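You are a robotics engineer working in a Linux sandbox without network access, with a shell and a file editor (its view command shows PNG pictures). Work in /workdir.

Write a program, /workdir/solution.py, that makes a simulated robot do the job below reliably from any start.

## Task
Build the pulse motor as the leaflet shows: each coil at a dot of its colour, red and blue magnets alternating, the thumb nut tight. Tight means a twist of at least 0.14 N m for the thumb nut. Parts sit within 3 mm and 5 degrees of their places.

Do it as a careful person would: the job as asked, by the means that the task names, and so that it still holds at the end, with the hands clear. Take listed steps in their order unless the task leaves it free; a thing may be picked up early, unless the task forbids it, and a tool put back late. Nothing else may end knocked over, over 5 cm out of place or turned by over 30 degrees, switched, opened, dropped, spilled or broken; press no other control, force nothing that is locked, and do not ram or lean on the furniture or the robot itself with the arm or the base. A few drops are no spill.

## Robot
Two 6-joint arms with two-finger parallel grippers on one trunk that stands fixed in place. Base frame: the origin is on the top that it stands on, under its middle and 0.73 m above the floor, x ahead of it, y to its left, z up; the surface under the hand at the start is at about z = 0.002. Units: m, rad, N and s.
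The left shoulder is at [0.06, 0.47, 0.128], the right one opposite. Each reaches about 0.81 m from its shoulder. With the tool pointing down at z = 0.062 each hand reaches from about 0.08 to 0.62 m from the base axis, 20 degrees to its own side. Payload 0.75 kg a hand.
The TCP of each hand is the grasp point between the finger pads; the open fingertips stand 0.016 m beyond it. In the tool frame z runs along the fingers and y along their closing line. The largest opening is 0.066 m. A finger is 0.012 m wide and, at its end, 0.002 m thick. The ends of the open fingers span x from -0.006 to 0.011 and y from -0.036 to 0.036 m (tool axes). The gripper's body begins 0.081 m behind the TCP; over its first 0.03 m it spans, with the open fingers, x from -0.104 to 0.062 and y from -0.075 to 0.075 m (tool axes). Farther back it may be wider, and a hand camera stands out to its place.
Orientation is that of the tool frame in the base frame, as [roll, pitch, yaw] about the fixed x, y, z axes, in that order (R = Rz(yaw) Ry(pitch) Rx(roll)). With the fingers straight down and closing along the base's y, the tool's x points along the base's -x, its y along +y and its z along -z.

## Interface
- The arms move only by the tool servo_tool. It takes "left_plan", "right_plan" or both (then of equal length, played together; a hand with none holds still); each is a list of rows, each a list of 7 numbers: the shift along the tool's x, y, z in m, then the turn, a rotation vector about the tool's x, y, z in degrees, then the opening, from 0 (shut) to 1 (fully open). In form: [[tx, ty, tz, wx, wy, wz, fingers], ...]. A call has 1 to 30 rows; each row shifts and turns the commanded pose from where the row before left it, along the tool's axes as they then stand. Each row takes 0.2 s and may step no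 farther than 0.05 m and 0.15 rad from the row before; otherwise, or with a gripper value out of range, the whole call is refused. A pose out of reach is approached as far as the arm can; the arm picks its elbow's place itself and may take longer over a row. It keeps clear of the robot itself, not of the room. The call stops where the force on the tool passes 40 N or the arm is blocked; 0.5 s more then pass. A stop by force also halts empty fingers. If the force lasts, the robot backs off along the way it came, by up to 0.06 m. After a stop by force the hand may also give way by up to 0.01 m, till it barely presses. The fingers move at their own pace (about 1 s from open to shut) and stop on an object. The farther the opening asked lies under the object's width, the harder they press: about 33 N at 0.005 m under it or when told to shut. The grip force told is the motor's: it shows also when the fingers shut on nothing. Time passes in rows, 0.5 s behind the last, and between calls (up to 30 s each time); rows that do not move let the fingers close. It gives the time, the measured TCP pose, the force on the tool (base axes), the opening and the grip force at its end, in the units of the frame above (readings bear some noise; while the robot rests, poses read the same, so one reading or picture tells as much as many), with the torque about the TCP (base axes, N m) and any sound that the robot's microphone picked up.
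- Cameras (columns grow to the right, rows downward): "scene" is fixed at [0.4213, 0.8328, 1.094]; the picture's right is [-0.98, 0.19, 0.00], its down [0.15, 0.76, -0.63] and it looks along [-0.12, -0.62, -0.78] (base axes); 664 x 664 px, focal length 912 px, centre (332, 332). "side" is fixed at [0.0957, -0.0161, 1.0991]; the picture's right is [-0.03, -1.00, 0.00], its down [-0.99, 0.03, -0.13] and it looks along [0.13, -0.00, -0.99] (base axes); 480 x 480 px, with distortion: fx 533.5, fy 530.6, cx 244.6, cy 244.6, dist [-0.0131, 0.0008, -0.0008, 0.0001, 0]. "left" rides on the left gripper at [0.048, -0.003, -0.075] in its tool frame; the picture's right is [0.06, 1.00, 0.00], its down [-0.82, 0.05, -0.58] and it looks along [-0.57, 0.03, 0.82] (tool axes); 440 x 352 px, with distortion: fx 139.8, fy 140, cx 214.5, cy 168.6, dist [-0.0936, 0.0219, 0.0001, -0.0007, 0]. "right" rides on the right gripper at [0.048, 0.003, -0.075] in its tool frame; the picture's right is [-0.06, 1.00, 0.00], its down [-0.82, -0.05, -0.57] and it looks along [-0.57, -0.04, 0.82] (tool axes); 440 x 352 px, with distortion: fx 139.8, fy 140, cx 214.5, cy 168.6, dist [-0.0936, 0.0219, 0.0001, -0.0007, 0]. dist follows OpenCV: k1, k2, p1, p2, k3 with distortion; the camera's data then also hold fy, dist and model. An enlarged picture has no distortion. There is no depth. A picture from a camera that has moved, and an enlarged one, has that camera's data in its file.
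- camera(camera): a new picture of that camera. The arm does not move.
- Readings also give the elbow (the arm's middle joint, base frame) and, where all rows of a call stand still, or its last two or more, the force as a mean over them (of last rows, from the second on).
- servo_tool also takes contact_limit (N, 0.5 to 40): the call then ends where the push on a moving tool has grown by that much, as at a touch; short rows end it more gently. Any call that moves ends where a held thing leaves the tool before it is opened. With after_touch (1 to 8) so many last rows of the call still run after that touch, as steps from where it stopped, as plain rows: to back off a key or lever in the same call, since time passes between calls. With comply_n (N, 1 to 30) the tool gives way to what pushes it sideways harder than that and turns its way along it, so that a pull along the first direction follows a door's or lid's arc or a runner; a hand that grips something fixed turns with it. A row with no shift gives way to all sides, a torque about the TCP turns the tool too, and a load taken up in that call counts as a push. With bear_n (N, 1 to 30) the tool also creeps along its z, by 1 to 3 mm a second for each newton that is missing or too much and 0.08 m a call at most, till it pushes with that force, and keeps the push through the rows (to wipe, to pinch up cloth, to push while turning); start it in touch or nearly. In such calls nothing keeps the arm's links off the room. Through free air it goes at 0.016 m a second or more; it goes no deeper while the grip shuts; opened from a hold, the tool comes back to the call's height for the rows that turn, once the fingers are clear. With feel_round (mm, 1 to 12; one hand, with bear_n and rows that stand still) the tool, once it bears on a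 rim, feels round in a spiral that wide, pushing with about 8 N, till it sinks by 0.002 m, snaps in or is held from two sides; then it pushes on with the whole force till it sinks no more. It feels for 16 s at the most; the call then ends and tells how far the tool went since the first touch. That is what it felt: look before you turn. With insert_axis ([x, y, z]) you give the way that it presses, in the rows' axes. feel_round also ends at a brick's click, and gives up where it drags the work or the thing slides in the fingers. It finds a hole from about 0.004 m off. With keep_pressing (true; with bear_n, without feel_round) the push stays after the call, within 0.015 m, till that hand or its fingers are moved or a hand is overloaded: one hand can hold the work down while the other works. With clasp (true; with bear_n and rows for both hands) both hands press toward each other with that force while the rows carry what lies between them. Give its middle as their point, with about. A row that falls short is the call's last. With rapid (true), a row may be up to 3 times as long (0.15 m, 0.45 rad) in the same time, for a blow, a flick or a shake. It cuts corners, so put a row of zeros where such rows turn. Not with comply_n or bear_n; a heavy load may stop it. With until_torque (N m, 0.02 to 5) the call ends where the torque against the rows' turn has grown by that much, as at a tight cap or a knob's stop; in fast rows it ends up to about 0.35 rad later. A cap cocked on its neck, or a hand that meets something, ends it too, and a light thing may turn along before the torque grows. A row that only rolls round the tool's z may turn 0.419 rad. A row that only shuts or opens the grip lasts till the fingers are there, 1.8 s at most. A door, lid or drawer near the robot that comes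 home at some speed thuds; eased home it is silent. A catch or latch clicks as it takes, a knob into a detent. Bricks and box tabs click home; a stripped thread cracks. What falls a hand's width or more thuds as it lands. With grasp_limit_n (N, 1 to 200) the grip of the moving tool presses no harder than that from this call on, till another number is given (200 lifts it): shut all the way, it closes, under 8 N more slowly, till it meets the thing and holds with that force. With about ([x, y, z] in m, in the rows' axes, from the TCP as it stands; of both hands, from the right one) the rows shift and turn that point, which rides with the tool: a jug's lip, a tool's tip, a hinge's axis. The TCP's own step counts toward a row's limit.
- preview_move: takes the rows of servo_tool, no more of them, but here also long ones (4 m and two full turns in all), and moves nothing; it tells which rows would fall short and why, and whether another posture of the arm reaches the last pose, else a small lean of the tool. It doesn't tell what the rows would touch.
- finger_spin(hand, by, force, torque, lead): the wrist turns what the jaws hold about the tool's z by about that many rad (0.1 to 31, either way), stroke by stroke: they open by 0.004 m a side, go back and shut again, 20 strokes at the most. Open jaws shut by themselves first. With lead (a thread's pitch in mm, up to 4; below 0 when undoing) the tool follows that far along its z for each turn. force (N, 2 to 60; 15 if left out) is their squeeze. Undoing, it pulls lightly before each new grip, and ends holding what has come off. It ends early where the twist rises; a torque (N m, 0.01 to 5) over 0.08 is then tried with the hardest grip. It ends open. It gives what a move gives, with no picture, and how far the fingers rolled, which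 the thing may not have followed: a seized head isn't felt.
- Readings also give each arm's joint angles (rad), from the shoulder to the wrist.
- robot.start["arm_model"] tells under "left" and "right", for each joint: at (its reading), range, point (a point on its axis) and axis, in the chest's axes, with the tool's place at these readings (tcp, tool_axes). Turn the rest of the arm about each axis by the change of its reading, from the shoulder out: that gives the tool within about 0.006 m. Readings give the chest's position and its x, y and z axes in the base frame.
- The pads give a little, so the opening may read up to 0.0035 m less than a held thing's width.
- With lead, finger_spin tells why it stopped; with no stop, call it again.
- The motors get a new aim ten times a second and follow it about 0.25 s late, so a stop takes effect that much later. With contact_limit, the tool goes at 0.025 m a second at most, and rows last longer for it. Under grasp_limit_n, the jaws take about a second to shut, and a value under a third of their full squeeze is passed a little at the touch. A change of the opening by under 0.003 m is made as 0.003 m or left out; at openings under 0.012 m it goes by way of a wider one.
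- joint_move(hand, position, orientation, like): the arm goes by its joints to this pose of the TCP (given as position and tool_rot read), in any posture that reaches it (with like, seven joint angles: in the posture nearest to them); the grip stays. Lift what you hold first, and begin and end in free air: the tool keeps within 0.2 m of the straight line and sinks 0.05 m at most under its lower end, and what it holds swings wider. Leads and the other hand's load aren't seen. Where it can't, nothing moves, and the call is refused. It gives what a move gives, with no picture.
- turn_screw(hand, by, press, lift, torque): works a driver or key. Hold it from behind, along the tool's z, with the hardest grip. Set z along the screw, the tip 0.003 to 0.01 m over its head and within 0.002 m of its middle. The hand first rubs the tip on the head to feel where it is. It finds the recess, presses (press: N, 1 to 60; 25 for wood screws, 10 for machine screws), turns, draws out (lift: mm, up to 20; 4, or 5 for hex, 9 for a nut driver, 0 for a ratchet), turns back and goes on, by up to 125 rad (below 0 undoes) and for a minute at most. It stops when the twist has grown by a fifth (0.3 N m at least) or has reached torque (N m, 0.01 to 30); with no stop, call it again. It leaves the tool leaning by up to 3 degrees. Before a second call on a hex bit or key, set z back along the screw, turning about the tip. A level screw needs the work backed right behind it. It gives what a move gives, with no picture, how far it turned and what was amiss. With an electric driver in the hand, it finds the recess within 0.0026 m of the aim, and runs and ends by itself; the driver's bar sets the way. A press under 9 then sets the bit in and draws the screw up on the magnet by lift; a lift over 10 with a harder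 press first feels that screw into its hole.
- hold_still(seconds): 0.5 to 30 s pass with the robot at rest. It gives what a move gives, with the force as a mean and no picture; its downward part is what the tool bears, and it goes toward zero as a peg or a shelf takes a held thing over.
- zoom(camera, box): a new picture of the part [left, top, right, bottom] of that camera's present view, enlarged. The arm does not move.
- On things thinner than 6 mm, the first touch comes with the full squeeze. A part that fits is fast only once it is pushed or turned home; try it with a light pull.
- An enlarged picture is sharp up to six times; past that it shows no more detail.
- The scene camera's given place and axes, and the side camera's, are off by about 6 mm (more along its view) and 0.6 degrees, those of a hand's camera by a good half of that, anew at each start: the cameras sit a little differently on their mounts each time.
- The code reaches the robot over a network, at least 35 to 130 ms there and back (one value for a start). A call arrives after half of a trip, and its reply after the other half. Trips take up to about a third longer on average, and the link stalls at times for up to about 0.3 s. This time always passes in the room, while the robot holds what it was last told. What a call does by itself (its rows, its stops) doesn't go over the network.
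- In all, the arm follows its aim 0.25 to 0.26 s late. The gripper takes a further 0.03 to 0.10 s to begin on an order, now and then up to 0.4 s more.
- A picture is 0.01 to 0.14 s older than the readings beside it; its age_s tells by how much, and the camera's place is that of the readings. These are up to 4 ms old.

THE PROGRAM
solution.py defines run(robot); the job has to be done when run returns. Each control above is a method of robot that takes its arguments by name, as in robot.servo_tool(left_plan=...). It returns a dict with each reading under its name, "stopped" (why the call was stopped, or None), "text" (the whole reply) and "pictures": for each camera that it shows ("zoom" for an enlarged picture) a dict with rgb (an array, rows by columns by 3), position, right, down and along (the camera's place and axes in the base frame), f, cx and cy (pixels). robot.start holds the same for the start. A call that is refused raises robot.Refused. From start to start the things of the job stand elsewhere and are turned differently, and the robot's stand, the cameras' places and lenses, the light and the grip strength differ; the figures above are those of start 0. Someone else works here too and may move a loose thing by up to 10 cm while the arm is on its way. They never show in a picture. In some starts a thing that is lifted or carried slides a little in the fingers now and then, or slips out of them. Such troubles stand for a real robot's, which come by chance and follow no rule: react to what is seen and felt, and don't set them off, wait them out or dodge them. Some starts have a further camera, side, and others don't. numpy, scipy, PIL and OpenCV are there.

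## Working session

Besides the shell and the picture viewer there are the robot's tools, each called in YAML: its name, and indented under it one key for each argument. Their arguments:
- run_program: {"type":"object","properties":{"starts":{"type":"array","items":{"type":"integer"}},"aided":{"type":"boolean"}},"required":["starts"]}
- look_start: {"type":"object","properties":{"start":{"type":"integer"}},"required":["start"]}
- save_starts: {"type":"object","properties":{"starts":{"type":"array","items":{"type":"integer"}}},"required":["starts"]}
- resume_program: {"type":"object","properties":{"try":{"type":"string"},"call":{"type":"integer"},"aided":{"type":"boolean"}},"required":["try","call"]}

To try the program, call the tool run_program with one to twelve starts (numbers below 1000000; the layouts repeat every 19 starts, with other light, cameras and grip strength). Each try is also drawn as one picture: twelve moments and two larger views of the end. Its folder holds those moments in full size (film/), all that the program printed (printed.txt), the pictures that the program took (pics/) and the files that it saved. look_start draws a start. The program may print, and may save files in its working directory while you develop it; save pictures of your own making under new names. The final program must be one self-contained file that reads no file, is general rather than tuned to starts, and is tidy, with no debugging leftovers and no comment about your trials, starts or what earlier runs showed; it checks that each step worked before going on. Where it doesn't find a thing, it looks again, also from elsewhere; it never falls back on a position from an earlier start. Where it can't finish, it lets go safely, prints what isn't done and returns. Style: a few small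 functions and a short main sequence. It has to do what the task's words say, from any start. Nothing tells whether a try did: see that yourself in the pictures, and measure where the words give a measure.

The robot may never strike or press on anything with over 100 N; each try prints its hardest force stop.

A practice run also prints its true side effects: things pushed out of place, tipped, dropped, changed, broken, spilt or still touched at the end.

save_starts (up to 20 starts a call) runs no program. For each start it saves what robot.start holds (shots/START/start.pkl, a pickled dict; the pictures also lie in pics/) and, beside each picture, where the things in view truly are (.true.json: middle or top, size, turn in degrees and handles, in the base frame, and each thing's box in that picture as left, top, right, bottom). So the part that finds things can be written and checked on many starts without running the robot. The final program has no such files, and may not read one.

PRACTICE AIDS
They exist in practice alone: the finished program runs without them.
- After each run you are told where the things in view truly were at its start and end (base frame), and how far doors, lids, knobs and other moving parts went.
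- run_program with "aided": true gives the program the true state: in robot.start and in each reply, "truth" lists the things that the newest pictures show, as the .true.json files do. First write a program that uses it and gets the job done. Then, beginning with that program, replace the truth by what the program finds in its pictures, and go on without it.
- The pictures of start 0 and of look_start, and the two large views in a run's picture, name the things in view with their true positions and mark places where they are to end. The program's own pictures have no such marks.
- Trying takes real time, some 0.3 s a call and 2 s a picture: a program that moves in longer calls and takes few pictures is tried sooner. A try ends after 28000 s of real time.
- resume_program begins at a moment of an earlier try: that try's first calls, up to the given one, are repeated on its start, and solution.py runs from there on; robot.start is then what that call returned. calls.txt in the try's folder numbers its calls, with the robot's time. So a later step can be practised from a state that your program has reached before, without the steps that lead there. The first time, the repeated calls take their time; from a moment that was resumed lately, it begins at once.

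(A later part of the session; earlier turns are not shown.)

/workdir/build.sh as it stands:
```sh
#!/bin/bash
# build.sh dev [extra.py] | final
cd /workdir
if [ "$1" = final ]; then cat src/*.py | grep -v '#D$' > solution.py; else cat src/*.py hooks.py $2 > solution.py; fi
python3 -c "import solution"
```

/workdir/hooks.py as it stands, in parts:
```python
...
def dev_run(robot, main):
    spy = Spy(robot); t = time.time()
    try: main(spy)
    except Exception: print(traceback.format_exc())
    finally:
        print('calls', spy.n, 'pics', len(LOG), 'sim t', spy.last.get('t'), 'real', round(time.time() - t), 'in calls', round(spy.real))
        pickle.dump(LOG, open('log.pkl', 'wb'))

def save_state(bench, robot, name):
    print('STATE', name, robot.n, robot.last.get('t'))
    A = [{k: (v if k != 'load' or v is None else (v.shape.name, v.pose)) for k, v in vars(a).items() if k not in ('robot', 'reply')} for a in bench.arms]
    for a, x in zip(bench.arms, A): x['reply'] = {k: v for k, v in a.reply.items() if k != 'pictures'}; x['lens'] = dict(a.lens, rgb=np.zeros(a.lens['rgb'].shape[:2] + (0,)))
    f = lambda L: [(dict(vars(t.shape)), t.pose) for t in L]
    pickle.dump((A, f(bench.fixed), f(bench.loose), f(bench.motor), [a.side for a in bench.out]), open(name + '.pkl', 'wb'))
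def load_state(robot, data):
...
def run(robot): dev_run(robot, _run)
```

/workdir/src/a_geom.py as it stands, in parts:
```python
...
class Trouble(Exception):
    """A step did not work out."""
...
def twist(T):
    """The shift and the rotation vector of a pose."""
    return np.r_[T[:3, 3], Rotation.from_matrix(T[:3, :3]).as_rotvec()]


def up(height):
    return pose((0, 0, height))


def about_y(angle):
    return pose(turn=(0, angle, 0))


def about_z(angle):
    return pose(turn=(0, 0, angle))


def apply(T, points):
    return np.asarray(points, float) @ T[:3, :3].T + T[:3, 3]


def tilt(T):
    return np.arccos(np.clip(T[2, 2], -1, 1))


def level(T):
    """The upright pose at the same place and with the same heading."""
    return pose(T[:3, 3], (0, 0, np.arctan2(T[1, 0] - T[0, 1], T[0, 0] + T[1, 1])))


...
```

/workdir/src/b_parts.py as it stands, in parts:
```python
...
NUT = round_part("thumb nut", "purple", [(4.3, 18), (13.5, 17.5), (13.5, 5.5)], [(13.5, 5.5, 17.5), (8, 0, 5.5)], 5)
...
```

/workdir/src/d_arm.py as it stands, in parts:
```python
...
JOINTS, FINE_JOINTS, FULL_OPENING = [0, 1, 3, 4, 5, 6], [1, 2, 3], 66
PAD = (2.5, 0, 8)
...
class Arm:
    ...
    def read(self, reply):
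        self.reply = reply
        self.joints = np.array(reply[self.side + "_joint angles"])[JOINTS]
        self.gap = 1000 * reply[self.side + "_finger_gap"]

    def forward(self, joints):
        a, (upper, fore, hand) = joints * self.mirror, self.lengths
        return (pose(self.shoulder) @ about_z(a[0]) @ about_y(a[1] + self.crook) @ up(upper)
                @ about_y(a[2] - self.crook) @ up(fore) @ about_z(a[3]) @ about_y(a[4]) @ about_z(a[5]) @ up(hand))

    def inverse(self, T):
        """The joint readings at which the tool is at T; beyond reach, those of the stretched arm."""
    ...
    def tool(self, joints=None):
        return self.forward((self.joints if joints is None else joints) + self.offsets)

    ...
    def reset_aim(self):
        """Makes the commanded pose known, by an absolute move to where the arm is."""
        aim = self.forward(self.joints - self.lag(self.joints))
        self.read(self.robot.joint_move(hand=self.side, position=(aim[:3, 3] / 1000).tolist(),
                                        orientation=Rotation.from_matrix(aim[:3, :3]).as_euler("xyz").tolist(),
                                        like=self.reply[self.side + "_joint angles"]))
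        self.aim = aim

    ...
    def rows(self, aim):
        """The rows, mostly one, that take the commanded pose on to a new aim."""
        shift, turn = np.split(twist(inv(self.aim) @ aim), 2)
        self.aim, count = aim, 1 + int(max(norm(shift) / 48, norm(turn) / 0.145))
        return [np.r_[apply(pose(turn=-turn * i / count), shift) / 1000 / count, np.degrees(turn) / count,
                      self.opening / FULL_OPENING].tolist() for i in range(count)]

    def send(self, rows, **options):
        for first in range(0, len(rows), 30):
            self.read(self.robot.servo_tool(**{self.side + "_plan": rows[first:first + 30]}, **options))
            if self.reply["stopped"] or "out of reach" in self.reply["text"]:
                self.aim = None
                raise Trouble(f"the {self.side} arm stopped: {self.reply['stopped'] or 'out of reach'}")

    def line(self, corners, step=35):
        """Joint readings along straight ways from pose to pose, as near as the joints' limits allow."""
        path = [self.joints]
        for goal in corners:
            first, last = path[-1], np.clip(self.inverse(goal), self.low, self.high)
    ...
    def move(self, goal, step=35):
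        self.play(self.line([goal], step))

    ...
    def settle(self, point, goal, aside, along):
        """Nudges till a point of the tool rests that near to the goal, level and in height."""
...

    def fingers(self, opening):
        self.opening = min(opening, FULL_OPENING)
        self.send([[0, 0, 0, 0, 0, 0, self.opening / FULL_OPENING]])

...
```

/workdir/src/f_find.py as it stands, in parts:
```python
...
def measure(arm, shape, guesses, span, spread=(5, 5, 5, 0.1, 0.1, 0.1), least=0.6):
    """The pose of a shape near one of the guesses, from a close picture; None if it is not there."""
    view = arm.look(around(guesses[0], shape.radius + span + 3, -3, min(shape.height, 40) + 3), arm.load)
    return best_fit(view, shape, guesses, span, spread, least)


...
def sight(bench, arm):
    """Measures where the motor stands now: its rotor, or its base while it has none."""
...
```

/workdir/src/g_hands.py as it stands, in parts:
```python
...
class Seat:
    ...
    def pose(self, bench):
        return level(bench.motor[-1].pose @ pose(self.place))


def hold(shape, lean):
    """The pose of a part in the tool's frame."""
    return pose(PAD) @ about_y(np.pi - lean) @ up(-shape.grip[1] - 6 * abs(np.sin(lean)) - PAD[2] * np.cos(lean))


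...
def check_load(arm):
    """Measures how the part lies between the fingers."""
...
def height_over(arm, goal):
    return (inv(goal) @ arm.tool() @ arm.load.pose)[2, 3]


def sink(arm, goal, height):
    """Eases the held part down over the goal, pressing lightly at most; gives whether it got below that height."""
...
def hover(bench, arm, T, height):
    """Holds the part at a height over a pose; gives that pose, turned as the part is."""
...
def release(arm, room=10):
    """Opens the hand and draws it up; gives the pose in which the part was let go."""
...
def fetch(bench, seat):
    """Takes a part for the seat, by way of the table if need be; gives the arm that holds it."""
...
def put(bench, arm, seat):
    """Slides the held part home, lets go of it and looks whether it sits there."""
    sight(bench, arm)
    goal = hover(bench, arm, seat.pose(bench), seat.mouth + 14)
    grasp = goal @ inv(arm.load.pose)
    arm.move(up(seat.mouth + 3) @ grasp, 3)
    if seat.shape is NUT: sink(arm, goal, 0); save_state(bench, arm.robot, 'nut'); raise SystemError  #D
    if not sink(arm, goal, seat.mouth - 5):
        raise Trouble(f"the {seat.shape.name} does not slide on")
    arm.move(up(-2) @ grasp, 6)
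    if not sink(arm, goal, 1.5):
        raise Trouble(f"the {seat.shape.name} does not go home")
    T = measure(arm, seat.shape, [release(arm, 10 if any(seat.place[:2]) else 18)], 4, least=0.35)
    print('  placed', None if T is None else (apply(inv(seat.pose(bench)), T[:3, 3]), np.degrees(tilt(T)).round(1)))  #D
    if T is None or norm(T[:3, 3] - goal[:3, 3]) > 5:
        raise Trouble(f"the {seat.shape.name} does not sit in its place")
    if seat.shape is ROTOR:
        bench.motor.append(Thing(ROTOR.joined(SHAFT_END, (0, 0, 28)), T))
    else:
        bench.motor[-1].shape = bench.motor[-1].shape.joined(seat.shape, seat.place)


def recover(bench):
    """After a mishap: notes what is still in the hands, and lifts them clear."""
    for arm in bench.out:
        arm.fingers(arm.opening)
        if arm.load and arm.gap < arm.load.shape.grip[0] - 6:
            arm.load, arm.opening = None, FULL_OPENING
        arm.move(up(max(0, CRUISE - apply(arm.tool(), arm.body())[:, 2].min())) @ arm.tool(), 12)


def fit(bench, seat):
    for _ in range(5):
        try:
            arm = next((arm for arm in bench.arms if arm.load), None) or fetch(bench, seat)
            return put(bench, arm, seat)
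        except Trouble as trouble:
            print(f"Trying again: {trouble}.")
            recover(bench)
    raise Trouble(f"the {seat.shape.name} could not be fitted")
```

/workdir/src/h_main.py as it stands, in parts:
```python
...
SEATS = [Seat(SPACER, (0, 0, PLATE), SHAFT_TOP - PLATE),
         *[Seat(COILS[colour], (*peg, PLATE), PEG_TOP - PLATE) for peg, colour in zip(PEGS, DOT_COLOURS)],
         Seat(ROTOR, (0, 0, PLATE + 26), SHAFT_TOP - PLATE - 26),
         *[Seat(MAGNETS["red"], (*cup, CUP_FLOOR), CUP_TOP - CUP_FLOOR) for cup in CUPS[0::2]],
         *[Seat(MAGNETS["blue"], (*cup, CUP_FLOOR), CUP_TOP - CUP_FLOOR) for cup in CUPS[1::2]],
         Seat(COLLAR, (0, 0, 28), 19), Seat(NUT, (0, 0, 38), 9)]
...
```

```bash
cd /workdir && cat > mkres.py <<'EOF'
import sys,base64
# mkres.py state.pkl body.py -> x_res.py
d=base64.b64encode(open(sys.argv[1],'rb').read()).decode()
open('x_res.py','w').write("import base64\nSTATE=base64.b64decode('%s')\n"%d+open(sys.argv[2]).read()+"\ndef run(robot): dev_run(robot, lambda r: body(r, load_state(r, STATE)))\n")
EOF
cat > x_nut.py <<'EOF'
def body(robot, bench):
    arm = next(a for a in bench.arms if a.load); seat = SEATS[-1]; goal = seat.pose(bench)
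    def st(tag):
        r = arm.reply
        print(tag, 't', r['t'], 'tcp', apply(inv(goal), arm.tool()[:3, 3]), 'tilt %.1f' % (180 - np.degrees(tilt(arm.tool()))), 'q', arm.joints, 'gap', arm.gap, 'F', r[arm.side + '_wrist_force'], 'M', r[arm.side + '_moment'])
    print('load', arm.load.pose[:3, 3], 'aim-here', arm.aim[:3, 3] - arm.forward(arm.joints)[:3, 3])
    st('start')
    for by in (3, 6.3, 15, 31, 31):
        r = robot.finger_spin(hand=arm.side, by=by, lead=1.25, torque=0.2)
        arm.read(r); st('spin %s' % by)
        print([k for k in r if not k.startswith(('left_', 'right_', 'chest'))], r['stopped'])
        arm.load = None
        T = measure(arm, NUT, [up(z) @ goal for z in (8, 6, 4, 2, 0)], 4, least=0.3)
        print('nut', None if T is None else apply(inv(goal), T[:3, 3]))
        robot.camera(camera='scene')
        for t in getattr(robot, 'truth', []):
            if any(w in str(t.get('name')) for w in ('nut', 'base', 'rotor')): print('    ', {k: v for k, v in t.items() if k not in ('box', 'size')})
EOF
python3 mkres.py runs/010_start14/nut.pkl x_nut.py && ./build.sh dev x_res.py
```

```text
(no output)
```

resume_program:
  try: "010_start14"
  call: 388
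  aided: true

```text
start 14: the program ran to its end; ended at 708 s after 15 calls; force stops 0; side effects: pm rotor is still touched; picture: runs/011_start14/film.png
truly, at the start (base frame, m): stator base middle [0.298, -0.04, 0.047], turned -90.0 degrees; yellow stator coil middle [0.136, 0.103, 0.011], turned 122.0 degrees; green stator coil middle [0.193, 0.166, 0.013], turned 159.0 degrees; white stator coil middle [0.342, 0.086, 0.013], turned 6.0 degrees; yellow stator coil middle [0.404, 0.104, 0.013], turned 52.0 degrees; green stator coil middle [0.178, 0.226, 0.013], turned -83.0 degrees; white stator coil middle [0.262, 0.083, 0.013], turned 153.0 degrees; brass spacer middle [0.142, 0.02, 0.013], turned 164.0 degrees; magnet rotor middle [0.367, -0.263, 0.016], turned 21.0 degrees; red magnet plug middle [0.326, 0.154, 0.014], turned 28.0 degrees; blue magnet plug middle [0.235, -0.174, 0.014], turned 149.0 degrees; red magnet plug middle [0.197, -0.389, 0.014], turned 170.0 degrees; blue magnet plug middle [0.198, -0.248, 0.014], turned 48.0 degrees; thrust collar middle [0.11, 0.163, 0.005], turned -140.0 degrees; thumb nut middle [0.388, 0.266, 0.011], turned -179.0 degrees; terminal nut middle [0.285, 0.33, 0.011], turned -90.0 degrees
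truly, at the end (base frame, m): stator base middle [0.291, -0.037, 0.047], turned -94.0 degrees; yellow stator coil middle [0.295, -0.085, 0.029], turned 98.0 degrees; green stator coil middle [0.339, -0.064, 0.029], turned -145.0 degrees; white stator coil middle [0.342, -0.017, 0.029], turned -88.0 degrees; yellow stator coil middle [0.302, 0.01, 0.029], turned 98.0 degrees; green stator coil middle [0.259, -0.011, 0.029], turned -27.0 degrees; white stator coil middle [0.255, -0.058, 0.029], turned 108.0 degrees; brass spacer middle [0.298, -0.037, 0.031], turned 141.0 degrees; magnet rotor middle [0.298, -0.037, 0.058], turned 28.0 degrees; red magnet plug middle [0.275, 0.005, 0.059], turned -15.0 degrees; blue magnet plug middle [0.34, -0.015, 0.059], turned 115.0 degrees; red magnet plug middle [0.32, -0.08, 0.059], turned -95.0 degrees; blue magnet plug middle [0.255, -0.06, 0.059], turned 24.0 degrees; thrust collar middle [0.298, -0.037, 0.077], turned -152.0 degrees; thumb nut middle [0.298, -0.037, 0.098], turned 12.0 degrees; leaflet middle [0.569, -0.04, 0.133], turned -90.0 degrees
 0.072]}
     {'name': 'thumb nut', 'centre': [0.298, -0.037, 0.098], 'yaw': 12.0, 'tilt': 0, 'foot_top_z': [0.089, 0.107]}
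   <7 finger_spin fingers rolled: 0.052 | strokes: 3 | stopped: the arm has no room for the strokes>
spin 15 t 653.7 tcp [-6.52 -1.12  1.22] tilt 3.2 q [ 1.13  0.9   0.64  0.01  1.67 -3.06] gap 29.4 F [-4.6, 9.7, -0.2] M [-0.16, -0.07, 0.01]
['stopped', 'text', 't', 'fingers rolled', 'strokes', 'truth', 'pictures'] the arm has no room for the strokes
   [pic 2 thumb nut q [0.87, 0.87, 0.22, 0.23]]
nut [-5.84 -1.04  7.4 ]
     {'name': 'stator base', 'centre': [0.291, -0.037, 0.047], 'yaw': -94.0, 'tilt': 0, 'foot_top_z': [0.002, 0.091]}
     {'name': 'magnet rotor', 'centre': [0.298, -0.037, 0.06], 'yaw': 35.0, 'tilt': 0, 'foot_top_z': [0.046, 0.074]}
     {'name': 'thumb nut', 'centre': [0.298, -0.037, 0.098], 'yaw': 12.0, 'tilt': 0, 'foot_top_z': [0.089, 0.107]}
   <10 finger_spin fingers rolled: 0.052 | strokes: 3 | stopped: the arm has no room for the strokes>
spin 31 t 680.5 tcp [-8.74 -1.72 -1.39] tilt 4.3 q [ 1.13  0.91  0.61  0.01  1.69 -2.74] gap 29.2 F [3.7, -7.7, 0.4] M [-0.03, -0.01, 0.01]
['stopped', 'text', 't', 'fingers rolled', 'strokes', 'truth', 'pictures'] the arm has no room for the strokes
   [pic 3 thumb nut q [0.9, 0.2, 0.24, 0.22]]
nut [-5.85 -1.24  7.09]
     {'name': 'stator base', 'centre': [0.291, -0.037, 0.047], 'yaw': -94.0, 'tilt': 0, 'foot_top_z': [0.002, 0.091]}
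     {'name': 'magnet rotor', 'centre': [0.298, -0.037, 0.058], 'yaw': 33.0, 'tilt': 0, 'foot_top_z': [0.044, 0.072]}
     {'name': 'thumb nut', 'centre': [0.298, -0.037, 0.098], 'yaw': 12.0, 'tilt': 0, 'foot_top_z': [0.089, 0.107]}
   <13 finger_spin fingers rolled: 0.07 | strokes: 3 | stopped: the arm has no room for the strokes>
spin 31 t 707.4 tcp [-11.62   0.32 -13.23] tilt 4.9 q [ 1.13  0.9   0.68  0.    1.65 -3.06] gap 29.4 F [-5.1, 10.5, 0.6] M [-0.06, 0.0, 0.05]
['stopped', 'text', 't', 'fingers rolled', 'strokes', 'truth', 'pictures'] the arm has no room for the strokes
   [pic 4 thumb nut q [0.89, 0.89, 0.26, 0.21]]
nut [-6.15 -1.07  6.86]
     {'name': 'stator base', 'centre': [0.291, -0.037, 0.047], 'yaw': -94.0, 'tilt': 0, 'foot_top_z': [0.002, 0.091]}
     {'name': 'magnet rotor', 'centre': [0.298, -0.037, 0.058], 'yaw': 28.0, 'tilt': 0, 'foot_top_z': [0.044, 0.072]}
     {'name': 'thumb nut', 'centre': [0.298, -0.037, 0.098], 'yaw': 12.0, 'tilt': 0, 'foot_top_z': [0.089, 0.107]}
calls 15 pics 5 sim t 707.4 real 197 in calls 197
```

```bash
cd /workdir && head -24 runs/011_start14/printed.txt | cut -c1-220; python3 -c "
import pickle
s=pickle.load(open('shots/14/start.pkl','rb'));print(s['arm_model']['left']['range'])"
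```

```text
load [ 1.95 -0.34 22.58] aim-here [-5.13  0.64 -1.82]
start t 583.2 tcp [-0.43  1.23 30.51] tilt 0.9 q [1.12 0.84 0.64 0.01 1.65 2.77] gap 25.8 F [5.8, -9.8, 12.0] M [0.13, -0.05, 0.01]
   <1 finger_spin fingers rolled: 3.002 | strokes: 2>
spin 3 t 591.6 tcp [-5.65 -0.   14.84] tilt 1.2 q [ 1.12  0.85  0.67  0.02  1.64 -0.23] gap 41.2 F [0.7, -1.5, 1.4] M [-0.02, 0.04, 0.06]
['stopped', 'text', 't', 'fingers rolled', 'strokes', 'truth', 'pictures'] None
   [pic 0 thumb nut q [0.81, 0.81, 0.81, 0.8]]
nut [-0.02  0.26  8.12]
     {'name': 'stator base', 'centre': [0.297, -0.04, 0.047], 'yaw': -90.0, 'tilt': 0, 'foot_top_z': [0.002, 0.091]}
     {'name': 'magnet rotor', 'centre': [0.305, -0.039, 0.058], 'yaw': 56.0, 'tilt': 0, 'foot_top_z': [0.044, 0.072]}
     {'name': 'thumb nut', 'centre': [0.305, -0.04, 0.098], 'yaw': 149.0, 'tilt': 0, 'foot_top_z': [0.089, 0.107]}
   <4 finger_spin fingers rolled: 2.705 | strokes: 5 | stopped: the arm has no room for the strokes>
spin 6.3 t 626.9 tcp [-5.96 -1.45 -5.96] tilt 2.8 q [ 1.13  0.89  0.67  0.01  1.63 -3.06] gap 29.4 F [5.5, -9.3, 6.0] M [0.15, 0.01, 0.07]
['stopped', 'text', 't', 'fingers rolled', 'strokes', 'truth', 'pictures'] the arm has no room for the strokes
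   [pic 1 thumb nut q [0.92, 0.92, 0.18, 0.26]]
nut [-5.78 -0.7   6.91]
     {'name': 'stator base', 'centre': [0.291, -0.037, 0.047], 'yaw': -94.0, 'tilt': 0, 'foot_top_z': [0.002, 0.091]}
     {'name': 'magnet rotor', 'centre': [0.298, -0.037, 0.058], 'yaw': 37.0, 'tilt': 0, 'foot_top_z': [0.044, 0.072]}
     {'name': 'thumb nut', 'centre': [0.298, -0.037, 0.098], 'yaw': 12.0, 'tilt': 0, 'foot_top_z': [0.089, 0.107]}
   <7 finger_spin fingers rolled: 0.052 | strokes: 3 | stopped: the arm has no room for the strokes>
spin 15 t 653.7 tcp [-6.52 -1.12  1.22] tilt 3.2 q [ 1.13  0.9   0.64  0.01  1.67 -3.06] gap 29.4 F [-4.6, 9.7, -0.2] M [-0.16, -0.07, 0.01]
['stopped', 'text', 't', 'fingers rolled', 'strokes', 'truth', 'pictures'] the arm has no room for the strokes
   [pic 2 thumb nut q [0.87, 0.87, 0.22, 0.23]]
nut [-5.84 -1.04  7.4 ]
     {'name': 'stator base', 'centre': [0.291, -0.037, 0.047], 'yaw': -94.0, 'tilt': 0, 'foot_top_z': [0.002, 0.091]}
[[-3.05433, 3.05433], [-1.81514, 1.22173], [0.0, 0.0], [0.03491, 3.10669], [-3.05433, 3.05433], [-1.8326, 2.19911], [-3.05433, 3.05433]]
```

```bash
cd /workdir && python3 - <<'EOF'
import re
p='src/g_hands.py';s=open(p).read()
s=s.replace('''    """The pose of a part in the tool's frame."""
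    return pose(PAD) @ about_y(np.pi - lean) @ up(-shape.grip[1] - 6 * abs(np.sin(lean)) - PAD[2] * np.cos(lean))''','''    """The pose of a part in the tool's frame: between the pads, the nut on the axis that the wrist turns about."""
    centre = up(PAD[2]) if shape is NUT else pose(PAD)
    return centre @ about_y(np.pi - lean) @ up(-shape.grip[1] - 6 * abs(np.sin(lean)) - PAD[2] * np.cos(lean))''')
open(p,'w').write(s)
EOF
cat > x_nut.py <<'EOF'
def roll(arm, to, step=0.4, **options):
    if arm.aim is None: arm.reset_aim()
    turn = (to - arm.inverse(arm.aim)[5] - arm.offsets[5]) * arm.mirror[5]
    count = 1 + int(abs(turn) / step)
    arm.aim = arm.aim @ about_z(turn); arm.way[5] = np.sign(turn * arm.mirror[5])
    arm.read(arm.robot.servo_tool(**{arm.side + '_plan': [[0, 0, 0, 0, 0, float(np.degrees(turn) / count), arm.opening / FULL_OPENING]] * count}, **options))
    if arm.reply['stopped']: arm.aim = None
    return arm.reply['stopped']
def body(robot, bench):
    seat = SEATS[-1]
    arm = fetch(bench, seat)
    sight(bench, arm)
    end = 2.85 * arm.mirror[5]
    def st(tag):
        r = arm.reply
        print(tag, robot.n, 't', r['t'], 'tcp', arm.tool()[:3, 3] - goal[:3, 3], 'tilt %.1f' % (180 - np.degrees(tilt(arm.tool()))), 'q6', arm.joints[5], 'gap', arm.gap, 'F', r[arm.side + '_wrist_force'], 'M', r[arm.side + '_moment'])
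    goal = hover(bench, arm, seat.pose(bench), seat.mouth + 14)
    roll(arm, -end); st('back')
    goal = pose(goal[:3, 3]) @ pose(turn=twist(level(arm.tool() @ arm.load.pose))[3:])
    check_load(arm)
    print('load', arm.load.pose[:3, 3])
    grasp = goal @ inv(arm.load.pose)
    arm.move(up(seat.mouth + 3) @ grasp, 3); st('over')
    save_state(bench, robot, 'over')
    sink(arm, goal, 8.6); st('sunk')
    for k in range(10):
        stop = roll(arm, end, until_torque=0.08); st('stroke')
        if stop:
            save_state(bench, robot, 'snug')
            for j in range(8):
                arm.read(robot.servo_tool(**{arm.side + '_plan': [[0, 0, 0, 0, 0, 2, 0]] * 2 + [[0] * 7] * 3})); st('  more')
        arm.fingers(37); arm.load = None; st('open')
        roll(arm, -end); st('back')
        T = measure(arm, NUT, [up(z) @ goal for z in (8, 6, 4, 2, 0)], 4, least=0.3)
        print('nut', None if T is None else (T[:3, 3] - goal[:3, 3], np.degrees(tilt(T))))
        for t in getattr(robot, 'truth', []):
            if any(w in str(t.get('name')) for w in ('thumb', 'base', 'rotor')): print('    ', {k: v for k, v in t.items() if k not in ('box', 'size')})
        if stop: break
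        arm.settle(hold(NUT, 0)[:3, 3], T[:3, 3], 1.2, 1.3); st('settled')
        arm.fingers(0); st('shut')
    arm.move(up(40) @ arm.tool(), 12)
EOF
python3 mkres.py runs/010_start14/s13.pkl x_nut.py && ./build.sh dev x_res.py
```

```text
(no output)
```

resume_program:
  try: "010_start14"
  call: 371
  aided: true

```text
start 14: the program ran to its end; ended at 708 s after 90 calls; force stops 0; side effects: none; picture: runs/012_start14/film.png
truly, at the start (base frame, m): stator base middle [0.298, -0.04, 0.047], turned -90.0 degrees; yellow stator coil middle [0.136, 0.103, 0.011], turned 122.0 degrees; green stator coil middle [0.193, 0.166, 0.013], turned 159.0 degrees; white stator coil middle [0.342, 0.086, 0.013], turned 6.0 degrees; yellow stator coil middle [0.404, 0.104, 0.013], turned 52.0 degrees; green stator coil middle [0.178, 0.226, 0.013], turned -83.0 degrees; white stator coil middle [0.262, 0.083, 0.013], turned 153.0 degrees; brass spacer middle [0.142, 0.02, 0.013], turned 164.0 degrees; magnet rotor middle [0.367, -0.263, 0.016], turned 21.0 degrees; red magnet plug middle [0.326, 0.154, 0.014], turned 28.0 degrees; blue magnet plug middle [0.235, -0.174, 0.014], turned 149.0 degrees; red magnet plug middle [0.197, -0.389, 0.014], turned 170.0 degrees; blue magnet plug middle [0.198, -0.248, 0.014], turned 48.0 degrees; thrust collar middle [0.11, 0.163, 0.005], turned -140.0 degrees; thumb nut middle [0.388, 0.266, 0.011], turned -179.0 degrees; terminal nut middle [0.285, 0.33, 0.011], turned -90.0 degrees
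truly, at the end (base frame, m): stator base middle [0.294, -0.038, 0.047], turned -92.0 degrees; yellow stator coil middle [0.3, -0.085, 0.029], turned 99.0 degrees; green stator coil middle [0.343, -0.063, 0.029], turned -144.0 degrees; white stator coil middle [0.345, -0.016, 0.029], turned -86.0 degrees; yellow stator coil middle [0.304, 0.01, 0.029], turned 100.0 degrees; green stator coil middle [0.261, -0.013, 0.029], turned -25.0 degrees; white stator coil middle [0.259, -0.06, 0.029], turned 110.0 degrees; brass spacer middle [0.302, -0.038, 0.031], turned 142.0 degrees; magnet rotor middle [0.302, -0.037, 0.058], turned 53.0 degrees; red magnet plug middle [0.264, -0.008, 0.059], turned 11.0 degrees; blue magnet plug middle [0.331, 0.001, 0.059], turned 141.0 degrees; red magnet plug middle [0.341, -0.066, 0.059], turned -69.0 degrees; blue magnet plug middle [0.274, -0.076, 0.059], turned 51.0 degrees; thrust collar middle [0.302, -0.038, 0.077], turned -126.0 degrees; thumb nut middle [0.302, -0.038, 0.091], turned -81.0 degrees; fuse cartridge middle [0.37, 0.398, 0.018], turned -90.0 degrees
ator base', 'centre': [0.295, -0.038, 0.047], 'yaw': -92.0, 'tilt': 0, 'foot_top_z': [0.002, 0.091]}
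     {'name': 'magnet rotor', 'centre': [0.302, -0.038, 0.058], 'yaw': 54.0, 'tilt': 0, 'foot_top_z': [0.044, 0.072]}
     {'name': 'thumb nut', 'centre': [0.302, -0.038, 0.092], 'yaw': 126.0, 'tilt': 0, 'foot_top_z': [0.083, 0.101]}
settled 75 t 683.8 tcp [-2.81  2.03 22.89] tilt 1.7 q6 -2.848 gap 37.0 F [-1.2, -1.7, 0.5] M [-0.09, 0.0, -0.06]
shut 76 t 684.8 tcp [-3.2   1.76 23.09] tilt 1.8 q6 -2.852 gap 26.0 F [-4.1, -6.0, 0.3] M [0.04, -0.13, -0.02]
   <77 servo_tool right joints allow a turn about the tool's z of: [2.443, -3.665] | stopped in row 11 (right hand): the torque grew by the amount asked; the commanded pose is now the measured one>
stroke 77 t 688.7 tcp [-3.9   1.56 22.5 ] tilt 2.0 q6 0.613 gap 26.0 F [1.9, 2.4, 1.2] M [-0.31, -0.03, -0.23]
STATE snug 77 688.7
  more 78 t 690.3 tcp [-3.73  1.46 22.49] tilt 2.0 q6 0.66 gap 26.0 F [-0.9, -2.6, 0.1] M [0.22, 0.07, 0.2]
  more 79 t 692.0 tcp [-3.73  1.46 22.49] tilt 2.0 q6 0.73 gap 26.0 F [0.2, -0.7, 0.2] M [0.1, -0.01, 0.27]
  more 80 t 693.6 tcp [-3.9   1.56 22.5 ] tilt 2.0 q6 0.798 gap 26.0 F [0.2, -0.1, -0.2] M [0.02, -0.01, 0.28]
  more 81 t 695.2 tcp [-3.73  1.46 22.49] tilt 2.0 q6 0.869 gap 26.0 F [0.1, -0.3, 0.2] M [-0.07, -0.06, 0.3]
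  more 82 t 696.8 tcp [-3.73  1.46 22.49] tilt 2.0 q6 0.935 gap 26.0 F [0.4, 0.4, 0.5] M [-0.01, -0.02, 0.29]
  more 83 t 698.4 tcp [-3.9   1.56 22.5 ] tilt 2.0 q6 1.002 gap 26.0 F [-0.4, 0.2, 0.2] M [0.06, 0.04, 0.3]
  more 84 t 700.0 tcp [-4.59  1.94 22.49] tilt 2.0 q6 1.075 gap 25.8 F [-0.4, -0.5, 0.1] M [-0.01, 0.05, 0.34]
  more 85 t 701.6 tcp [-4.59  1.94 22.49] tilt 2.0 q6 1.145 gap 25.8 F [0.4, 0.8, 1.2] M [0.04, -0.01, 0.33]
open 86 t 702.6 tcp [-3.9   1.56 22.5 ] tilt 2.0 q6 1.155 gap 36.7 F [0.3, 1.2, 0.0] M [-0.07, -0.02, 0.05]
back 88 t 706.2 tcp [-3.98  1.99 19.63] tilt 2.4 q6 -2.838 gap 36.7 F [-2.1, -4.3, -0.7] M [0.1, -0.03, -0.06]
   [pic 14 thumb nut q [0.75, 0.74, 0.73, 0.47]]
nut (array([-3.86,  1.64,  0.17]), np.float64(0.21981163557496303))
     {'name': 'stator base', 'centre': [0.294, -0.038, 0.047], 'yaw': -92.0, 'tilt': 0, 'foot_top_z': [0.002, 0.091]}
     {'name': 'magnet rotor', 'centre': [0.302, -0.037, 0.058], 'yaw': 53.0, 'tilt': 0, 'foot_top_z': [0.044, 0.072]}
     {'name': 'thumb nut', 'centre': [0.302, -0.038, 0.091], 'yaw': -81.0, 'tilt': 0, 'foot_top_z': [0.082, 0.1]}
calls 90 pics 15 sim t 708.0 real 228 in calls 225
```

```bash
cd /workdir; cat runs/012_start14/printed.txt | grep -v "rotor'" | cut -c1-170 | head -70
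```

```text
thumb nut cost 1.9 left lean 0 [150.   0.   1.] call 0
   [pic 0 thumb nut q [0.86, 0.12, 0.17]]
  seen [-0.65 -1.11  1.24 -5.89 -3.78 -0.  ] [387.94 267.59   4.53]
  at [ 0.66 -0.75 -1.17]
   [pic 1 thumb nut q [0.92, 0.92, 0.63, 0.6]]
  load [-0.61 -0.37  1.82 -0.07 -0.32 -0.  ] 25.8
   [pic 2 thumb nut q [0.91, 0.91, 0.91, 0.61]]
  load [-0.08 -0.02  0.17  0.22 -0.03  0.  ] 25.8
   sink [-0.93  1.57 -2.01] [-1.3, 7.3, -0.7]
   sink [-0.56 -0.49 -1.55] [-1.2, 8.1, 3.7]
   sink [-1.36 -1.45 -1.7 ] [-1.5, 8.3, 5.5]
   sink [-0.96 -1.07 -1.62] [-3.1, 8.6, 7.7]
   sink [-0.93 -1.2  -2.18] [-1.7, 9.4, 10.8]
thumb nut cost 1.1 right lean 0 None call 16
   [pic 3 thumb nut q [0.86]]
  seen [ 1.68 -1.12  0.19  0.03 -0.4  -0.  ] [149.28  -3.2   -0.99]
  at [ 0.8  -0.02  1.  ]
   [pic 4 thumb nut q [0.88, 0.67, 0.48, 0.51]]
  load [-0.73 -0.05 -0.15 -0.02 -0.24 -0.  ] 26.0
   [pic 5 rotor q [0.78, 0.77, 0.77, 0.76]]
  host [0.32 0.24 0.05 0.11 0.06 0.21] [306.4  -38.81  43.79]
   [pic 6 thumb nut q [0.85, 0.65, 0.47, 0.65]]
  load [ 0.01 -0.    0.    0.05 -0.03  0.  ] 26.0
back 32 t 604.9 tcp [-1.62 -0.   38.29] tilt 0.7 q6 -2.845 gap 26.0 F [0.0, -1.2, 0.7] M [-0.06, 0.03, 0.01]
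   [pic 7 thumb nut q [0.93, 0.65, 0.93, 0.92]]
  load [ 0.09  0.04 -0.07 -0.35  0.23 -0.  ] 26.0
load [-0.65  0.06 20.79]
over 34 t 606.3 tcp [ 1.31  1.11 31.45] tilt 0.5 q6 -2.857 gap 26.0 F [4.9, 8.0, -0.2] M [-0.1, 0.02, -0.08]
STATE over 34 606.3
   sink [0.24 0.92 9.48] [-0.2, 0.1, 1.8]
   sink [0.04 0.57 8.09] [-0.4, 1.5, 5.4]
sunk 36 t 608.0 tcp [ 0.62  0.88 28.88] tilt 0.6 q6 -2.857 gap 26.0 F [-0.4, 1.5, 5.4] M [-0.15, -0.09, -0.05]
stroke 37 t 612.5 tcp [-0.32  1.03 27.3 ] tilt 0.7 q6 2.836 gap 26.0 F [-2.0, -1.0, 0.4] M [0.12, -0.21, 0.06]
open 38 t 613.5 tcp [-0.62  0.51 27.3 ] tilt 0.7 q6 2.84 gap 37.199999999999996 F [-0.4, -0.4, 0.6] M [0.15, -0.02, 0.02]
back 39 t 617.3 tcp [ 0.2  -0.63 24.71] tilt 0.7 q6 -2.845 gap 37.199999999999996 F [-0.1, 1.9, 1.5] M [-0.09, -0.03, -0.02]
   [pic 8 thumb nut q [0.8, 0.8, 0.79, 0.8]]
nut (array([-0.33, -0.09,  6.64]), np.float64(0.4824343014146802))
     {'name': 'stator base', 'centre': [0.298, -0.04, 0.047], 'yaw': -90.0, 'tilt': 0, 'foot_top_z': [0.002, 0.091]}
     {'name': 'thumb nut', 'centre': [0.305, -0.04, 0.098], 'yaw': -45.0, 'tilt': 0, 'foot_top_z': [0.089, 0.107]}
settled 42 t 619.2 tcp [ 0.71  0.25 28.28] tilt 0.5 q6 -2.847 gap 37.199999999999996 F [-3.3, -5.6, -1.5] M [0.0, -0.07, -0.05]
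shut 43 t 620.3 tcp [ 0.08  0.73 28.88] tilt 0.7 q6 -2.848 gap 26.0 F [-3.2, -6.8, 0.4] M [0.1, 0.0, -0.05]
stroke 44 t 625.5 tcp [-0.52  0.88 26.8 ] tilt 0.9 q6 2.834 gap 26.0 F [-0.7, -2.1, -0.7] M [-0.01, 0.01, 0.07]
open 45 t 626.5 tcp [-0.12  1.57 27.98] tilt 0.9 q6 2.841 gap 37.199999999999996 F [-4.1, -5.4, -1.3] M [0.04, -0.13, 0.04]
back 46 t 630.1 tcp [ 0.4   2.08 28.57] tilt 0.8 q6 -2.841 gap 37.199999999999996 F [-2.1, -4.0, -0.8] M [0.07, -0.02, -0.02]
   [pic 9 thumb nut q [0.74, 0.79, 0.73, 0.73]]
nut (array([-0.47,  1.  ,  6.33]), np.float64(0.6932109969256033))
     {'name': 'stator base', 'centre': [0.297, -0.039, 0.047], 'yaw': -90.0, 'tilt': 0, 'foot_top_z': [0.002, 0.091]}
     {'name': 'thumb nut', 'centre': [0.305, -0.039, 0.097], 'yaw': -10.0, 'tilt': 0, 'foot_top_z': [0.088, 0.106]}
settled 49 t 631.9 tcp [-0.71  0.15 28.3 ] tilt 0.8 q6 -2.85 gap 37.199999999999996 F [4.4, 7.6, 0.5] M [-0.07, 0.0, -0.04]
shut 50 t 632.9 tcp [-1.12 -0.17 28.21] tilt 0.9 q6 -2.852 gap 26.0 F [3.4, 7.3, 0.0] M [-0.05, -0.04, -0.06]
stroke 51 t 638.1 tcp [-1.31 -0.88 28.31] tilt 0.8 q6 2.831 gap 26.0 F [2.2, 5.3, 0.4] M [0.02, -0.2, 0.08]
open 52 t 639.1 tcp [-1.78 -1.3  28.31] tilt 1.0 q6 2.841 gap 37.0 F [0.2, 1.8, -1.9] M [0.06, -0.1, 0.06]
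back 53 t 642.7 tcp [-1.49 -1.2  29.3 ] tilt 0.8 q6 -2.838 gap 37.0 F [1.1, 3.0, -1.4] M [0.08, -0.02, -0.04]
   [pic 10 thumb nut q [0.72, 0.75, 0.73, 0.75]]
nut (array([-1.42, -0.4 ,  5.16]), np.float64(0.5464718311072506))
     {'name': 'stator base', 'centre': [0.297, -0.04, 0.047], 'yaw': -90.0, 'tilt': 0, 'foot_top_z': [0.002, 0.091]}
     {'name': 'thumb nut', 'centre': [0.304, -0.04, 0.096], 'yaw': 25.0, 'tilt': 0, 'foot_top_z': [0.087, 0.105]}
settled 55 t 643.7 tcp [-1.3  -0.47 27.32] tilt 0.9 q6 -2.852 gap 37.0 F [-3.5, -5.3, -0.9] M [-0.09, -0.06, -0.03]
shut 56 t 644.7 tcp [-0.99  0.06 25.92] tilt 1.0 q6 -2.854 gap 25.8 F [-4.2, -7.7, -0.3] M [0.15, -0.01, -0.04]
stroke 57 t 651.2 tcp [-2.05  1.21 26.01] tilt 1.0 q6 2.836 gap 26.0 F [-2.9, -1.4, 0.8] M [0.05, -0.03, 0.09]
open 58 t 652.2 tcp [-1.77  1.3  25.31] tilt 1.0 q6 2.841 gap 37.0 F [-4.1, -5.5, 0.4] M [0.05, 0.03, 0.06]
back 59 t 655.8 tcp [ 0.02  1.42 25.3 ] tilt 0.8 q6 -2.841 gap 37.0 F [-0.5, -1.4, 0.4] M [0.0, -0.03, -0.01]
   [pic 11 thumb nut q [0.77, 0.76, 0.79, 0.77]]
nut (array([-1.82,  0.59,  3.42]), np.float64(0.3828272793231606))
     {'name': 'stator base', 'centre': [0.296, -0.039, 0.047], 'yaw': -91.0, 'tilt': 0, 'foot_top_z': [0.002, 0.091]}
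     {'name': 'thumb nut', 'centre': [0.303, -0.039, 0.094], 'yaw': 58.0, 'tilt': 0, 'foot_top_z': [0.085, 0.103]}
settled 61 t 656.8 tcp [-1.15 -0.21 24.84] tilt 1.0 q6 -2.85 gap 37.0 F [3.3, 8.7, -0.1] M [-0.09, -0.03, -0.05]
shut 62 t 658.0 tcp [-1.8   0.44 25.83] tilt 1.0 q6 -2.85 gap 25.8 F [2.7, 7.6, 0.4] M [-0.16, -0.13, -0.06]
stroke 63 t 664.0 tcp [-2.4  -0.02 25.96] tilt 1.2 q6 2.831 gap 25.8 F [3.7, 6.8, 0.0] M [-0.01, -0.13, 0.07]
open 64 t 665.0 tcp [-1.82 -0.59 25.94] tilt 1.0 q6 2.847 gap 37.0 F [2.6, 5.9, -0.1] M [0.1, -0.01, 0.06]
```

```bash
cd /workdir
python3 - <<'EOF'
p='src/d_arm.py';s=open(p).read()
s=s.replace('''    def send(self, rows, **options):
        for first in range(0, len(rows), 30):
            self.read(self.robot.servo_tool(**{self.side + "_plan": rows[first:first + 30]}, **options))
            if self.reply["stopped"] or "out of reach" in self.reply["text"]:
                self.aim = None
                raise Trouble(f"the {self.side} arm stopped: {self.reply['stopped'] or 'out of reach'}")
''','''    def send(self, rows, **options):
        """Plays rows; gives False if they ended at a twist that was asked for."""
        for first in range(0, len(rows), 30):
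            self.read(self.robot.servo_tool(**{self.side + "_plan": rows[first:first + 30]}, **options))
            if self.reply["stopped"] or "out of reach" in self.reply["text"]:
                self.aim = None
                if "torque grew" in self.reply["text"]:
                    return False
                raise Trouble(f"the {self.side} arm stopped: {self.reply['stopped'] or 'out of reach'}")
        return True
''')
s=s.replace('''    def fingers(self, opening):''','''    def wound(self):
        """How far the wrist is turned about the tool's z from its middle."""
        return self.joints[5] * self.mirror[5]

    def roll(self, angle, step=0.4, **options):
        """Turns the wrist alone, then rests; gives False if a twist that was asked for ended it."""
        count, opening = 1 + int(abs(angle) / step), self.opening / FULL_OPENING
        self.aim = None if self.aim is None else self.aim @ about_z(angle)
        self.way[5] = np.sign(angle * self.mirror[5])
        return self.send([[0, 0, 0, 0, 0, float(np.degrees(angle) / count), opening]] * count
                         + [[0, 0, 0, 0, 0, 0, opening]] * 3, **options)

    def fingers(self, opening):''')
s=s.replace('''        self.gap = 1000 * reply[self.side + "_finger_gap"]
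''','''        self.gap, self.torque = 1000 * reply[self.side + "_finger_gap"], reply[self.side + "_moment"][2]
''')
open(p,'w').write(s)
p='src/g_hands.py';s=open(p).read()
s=s.replace('''    if seat.shape is NUT: sink(arm, goal, 0); save_state(bench, arm.robot, 'nut'); raise SystemError  #D
''','')
s=s.replace('''def recover(bench):''','''# ---------------------------------------------------------------- the thumb nut

STROKE, TIGHT, WELL_TIGHT = 2.85, 0.14, 0.21


def start_nut(bench, arm, seat):
    """Sets the held nut on the shaft and turns it till its thread has caught."""
    sight(bench, arm)
    place = hover(bench, arm, seat.pose(bench), seat.mouth + 14)[:3, 3]
    arm.roll(-STROKE - arm.wound())
    check_load(arm)
    goal = level(arm.tool() @ arm.load.pose)
    goal[:3, 3] = place
    arm.move(up(seat.mouth + 3) @ goal @ inv(arm.load.pose), 3)
    arm.settle(arm.load.pose[:3, 3], apply(goal, (0, 0, seat.mouth + 3)), 1, 2)
    if not sink(arm, goal, seat.mouth - 0.4) and height_over(arm, goal) > seat.mouth + 2:
        raise Trouble("the thumb nut does not get down to the thread")
    arm.roll(2 * STROKE, 0.2, until_torque=0.08)


def regrip(bench, arm, seat):
    """Lets go of the nut, winds the wrist back and takes it anew; gives its height and the wrist's own friction."""
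    held, arm.load = hold(NUT, 0), None
    arm.fingers(NUT.grip[0] + 10)
    arm.roll(-STROKE - 0.05 - arm.wound())
    T = measure(arm, NUT, [up(z) @ level(arm.tool() @ held) for z in (0, -2, 2, 4)], 4, least=0.4)
    if T is None or tilt(T) > 0.12:
        raise Trouble("the thumb nut does not sit on the shaft")
    grasp = pose(T[:3, 3] - apply(arm.tool(), held[:3, 3])) @ level(arm.tool() @ held) @ inv(held)
    arm.move(grasp)
    arm.settle(held[:3, 3], T[:3, 3], 1.2, 1.3)
    arm.roll(0.05)
    friction = arm.torque
    arm.fingers(0)
    print('  nut', apply(inv(seat.pose(bench)), T[:3, 3]), 'tilt %.1f' % np.degrees(tilt(T)), 'friction', friction, 'gap', arm.gap, arm.reply[arm.side + '_grasp_force'], 'call', arm.robot.n)  #D
    return T[2, 3] - seat.pose(bench)[2, 3], friction


def tighten(bench, arm, seat):
    """Runs the nut down stroke by stroke, then twists it tight in small steps."""
    snug = False
    for _ in range(14):
        height, friction = regrip(bench, arm, seat)
        if snug and height < 2:
            twists = [0]
            while len(twists) < 9 and twists[-1] < WELL_TIGHT:
                arm.roll(0.05)
                twists.append(arm.torque - friction)
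            print('  twists', np.array(twists))  #D
            if twists[-1] > TIGHT + 0.02:
                return release(arm)
        else:
            snug = not arm.roll(2 * STROKE, 0.4 if height > 3 else 0.1, until_torque=0.08)
    raise Trouble("the thumb nut does not get tight")


# ---------------------------------------------------------------- mishaps

def recover(bench):''')
s=s.replace('''            return put(bench, arm, seat)
''','''            if seat.shape is NUT:
                start_nut(bench, arm, seat)
                return tighten(bench, arm, seat)
            return put(bench, arm, seat)
''')
s=s.replace('''            print(f"Trying again: {trouble}.")
''','''            print(f"Trying again: {trouble}.")
            print('   at call', bench.arms[0].robot.n); bench.arms[0].robot.camera(camera='scene'); save_state(bench, bench.arms[0].robot, 't%d' % bench.arms[0].robot.n)  #D
''')
open(p,'w').write(s)
EOF
./build.sh dev; nproc
```

```text
2
```

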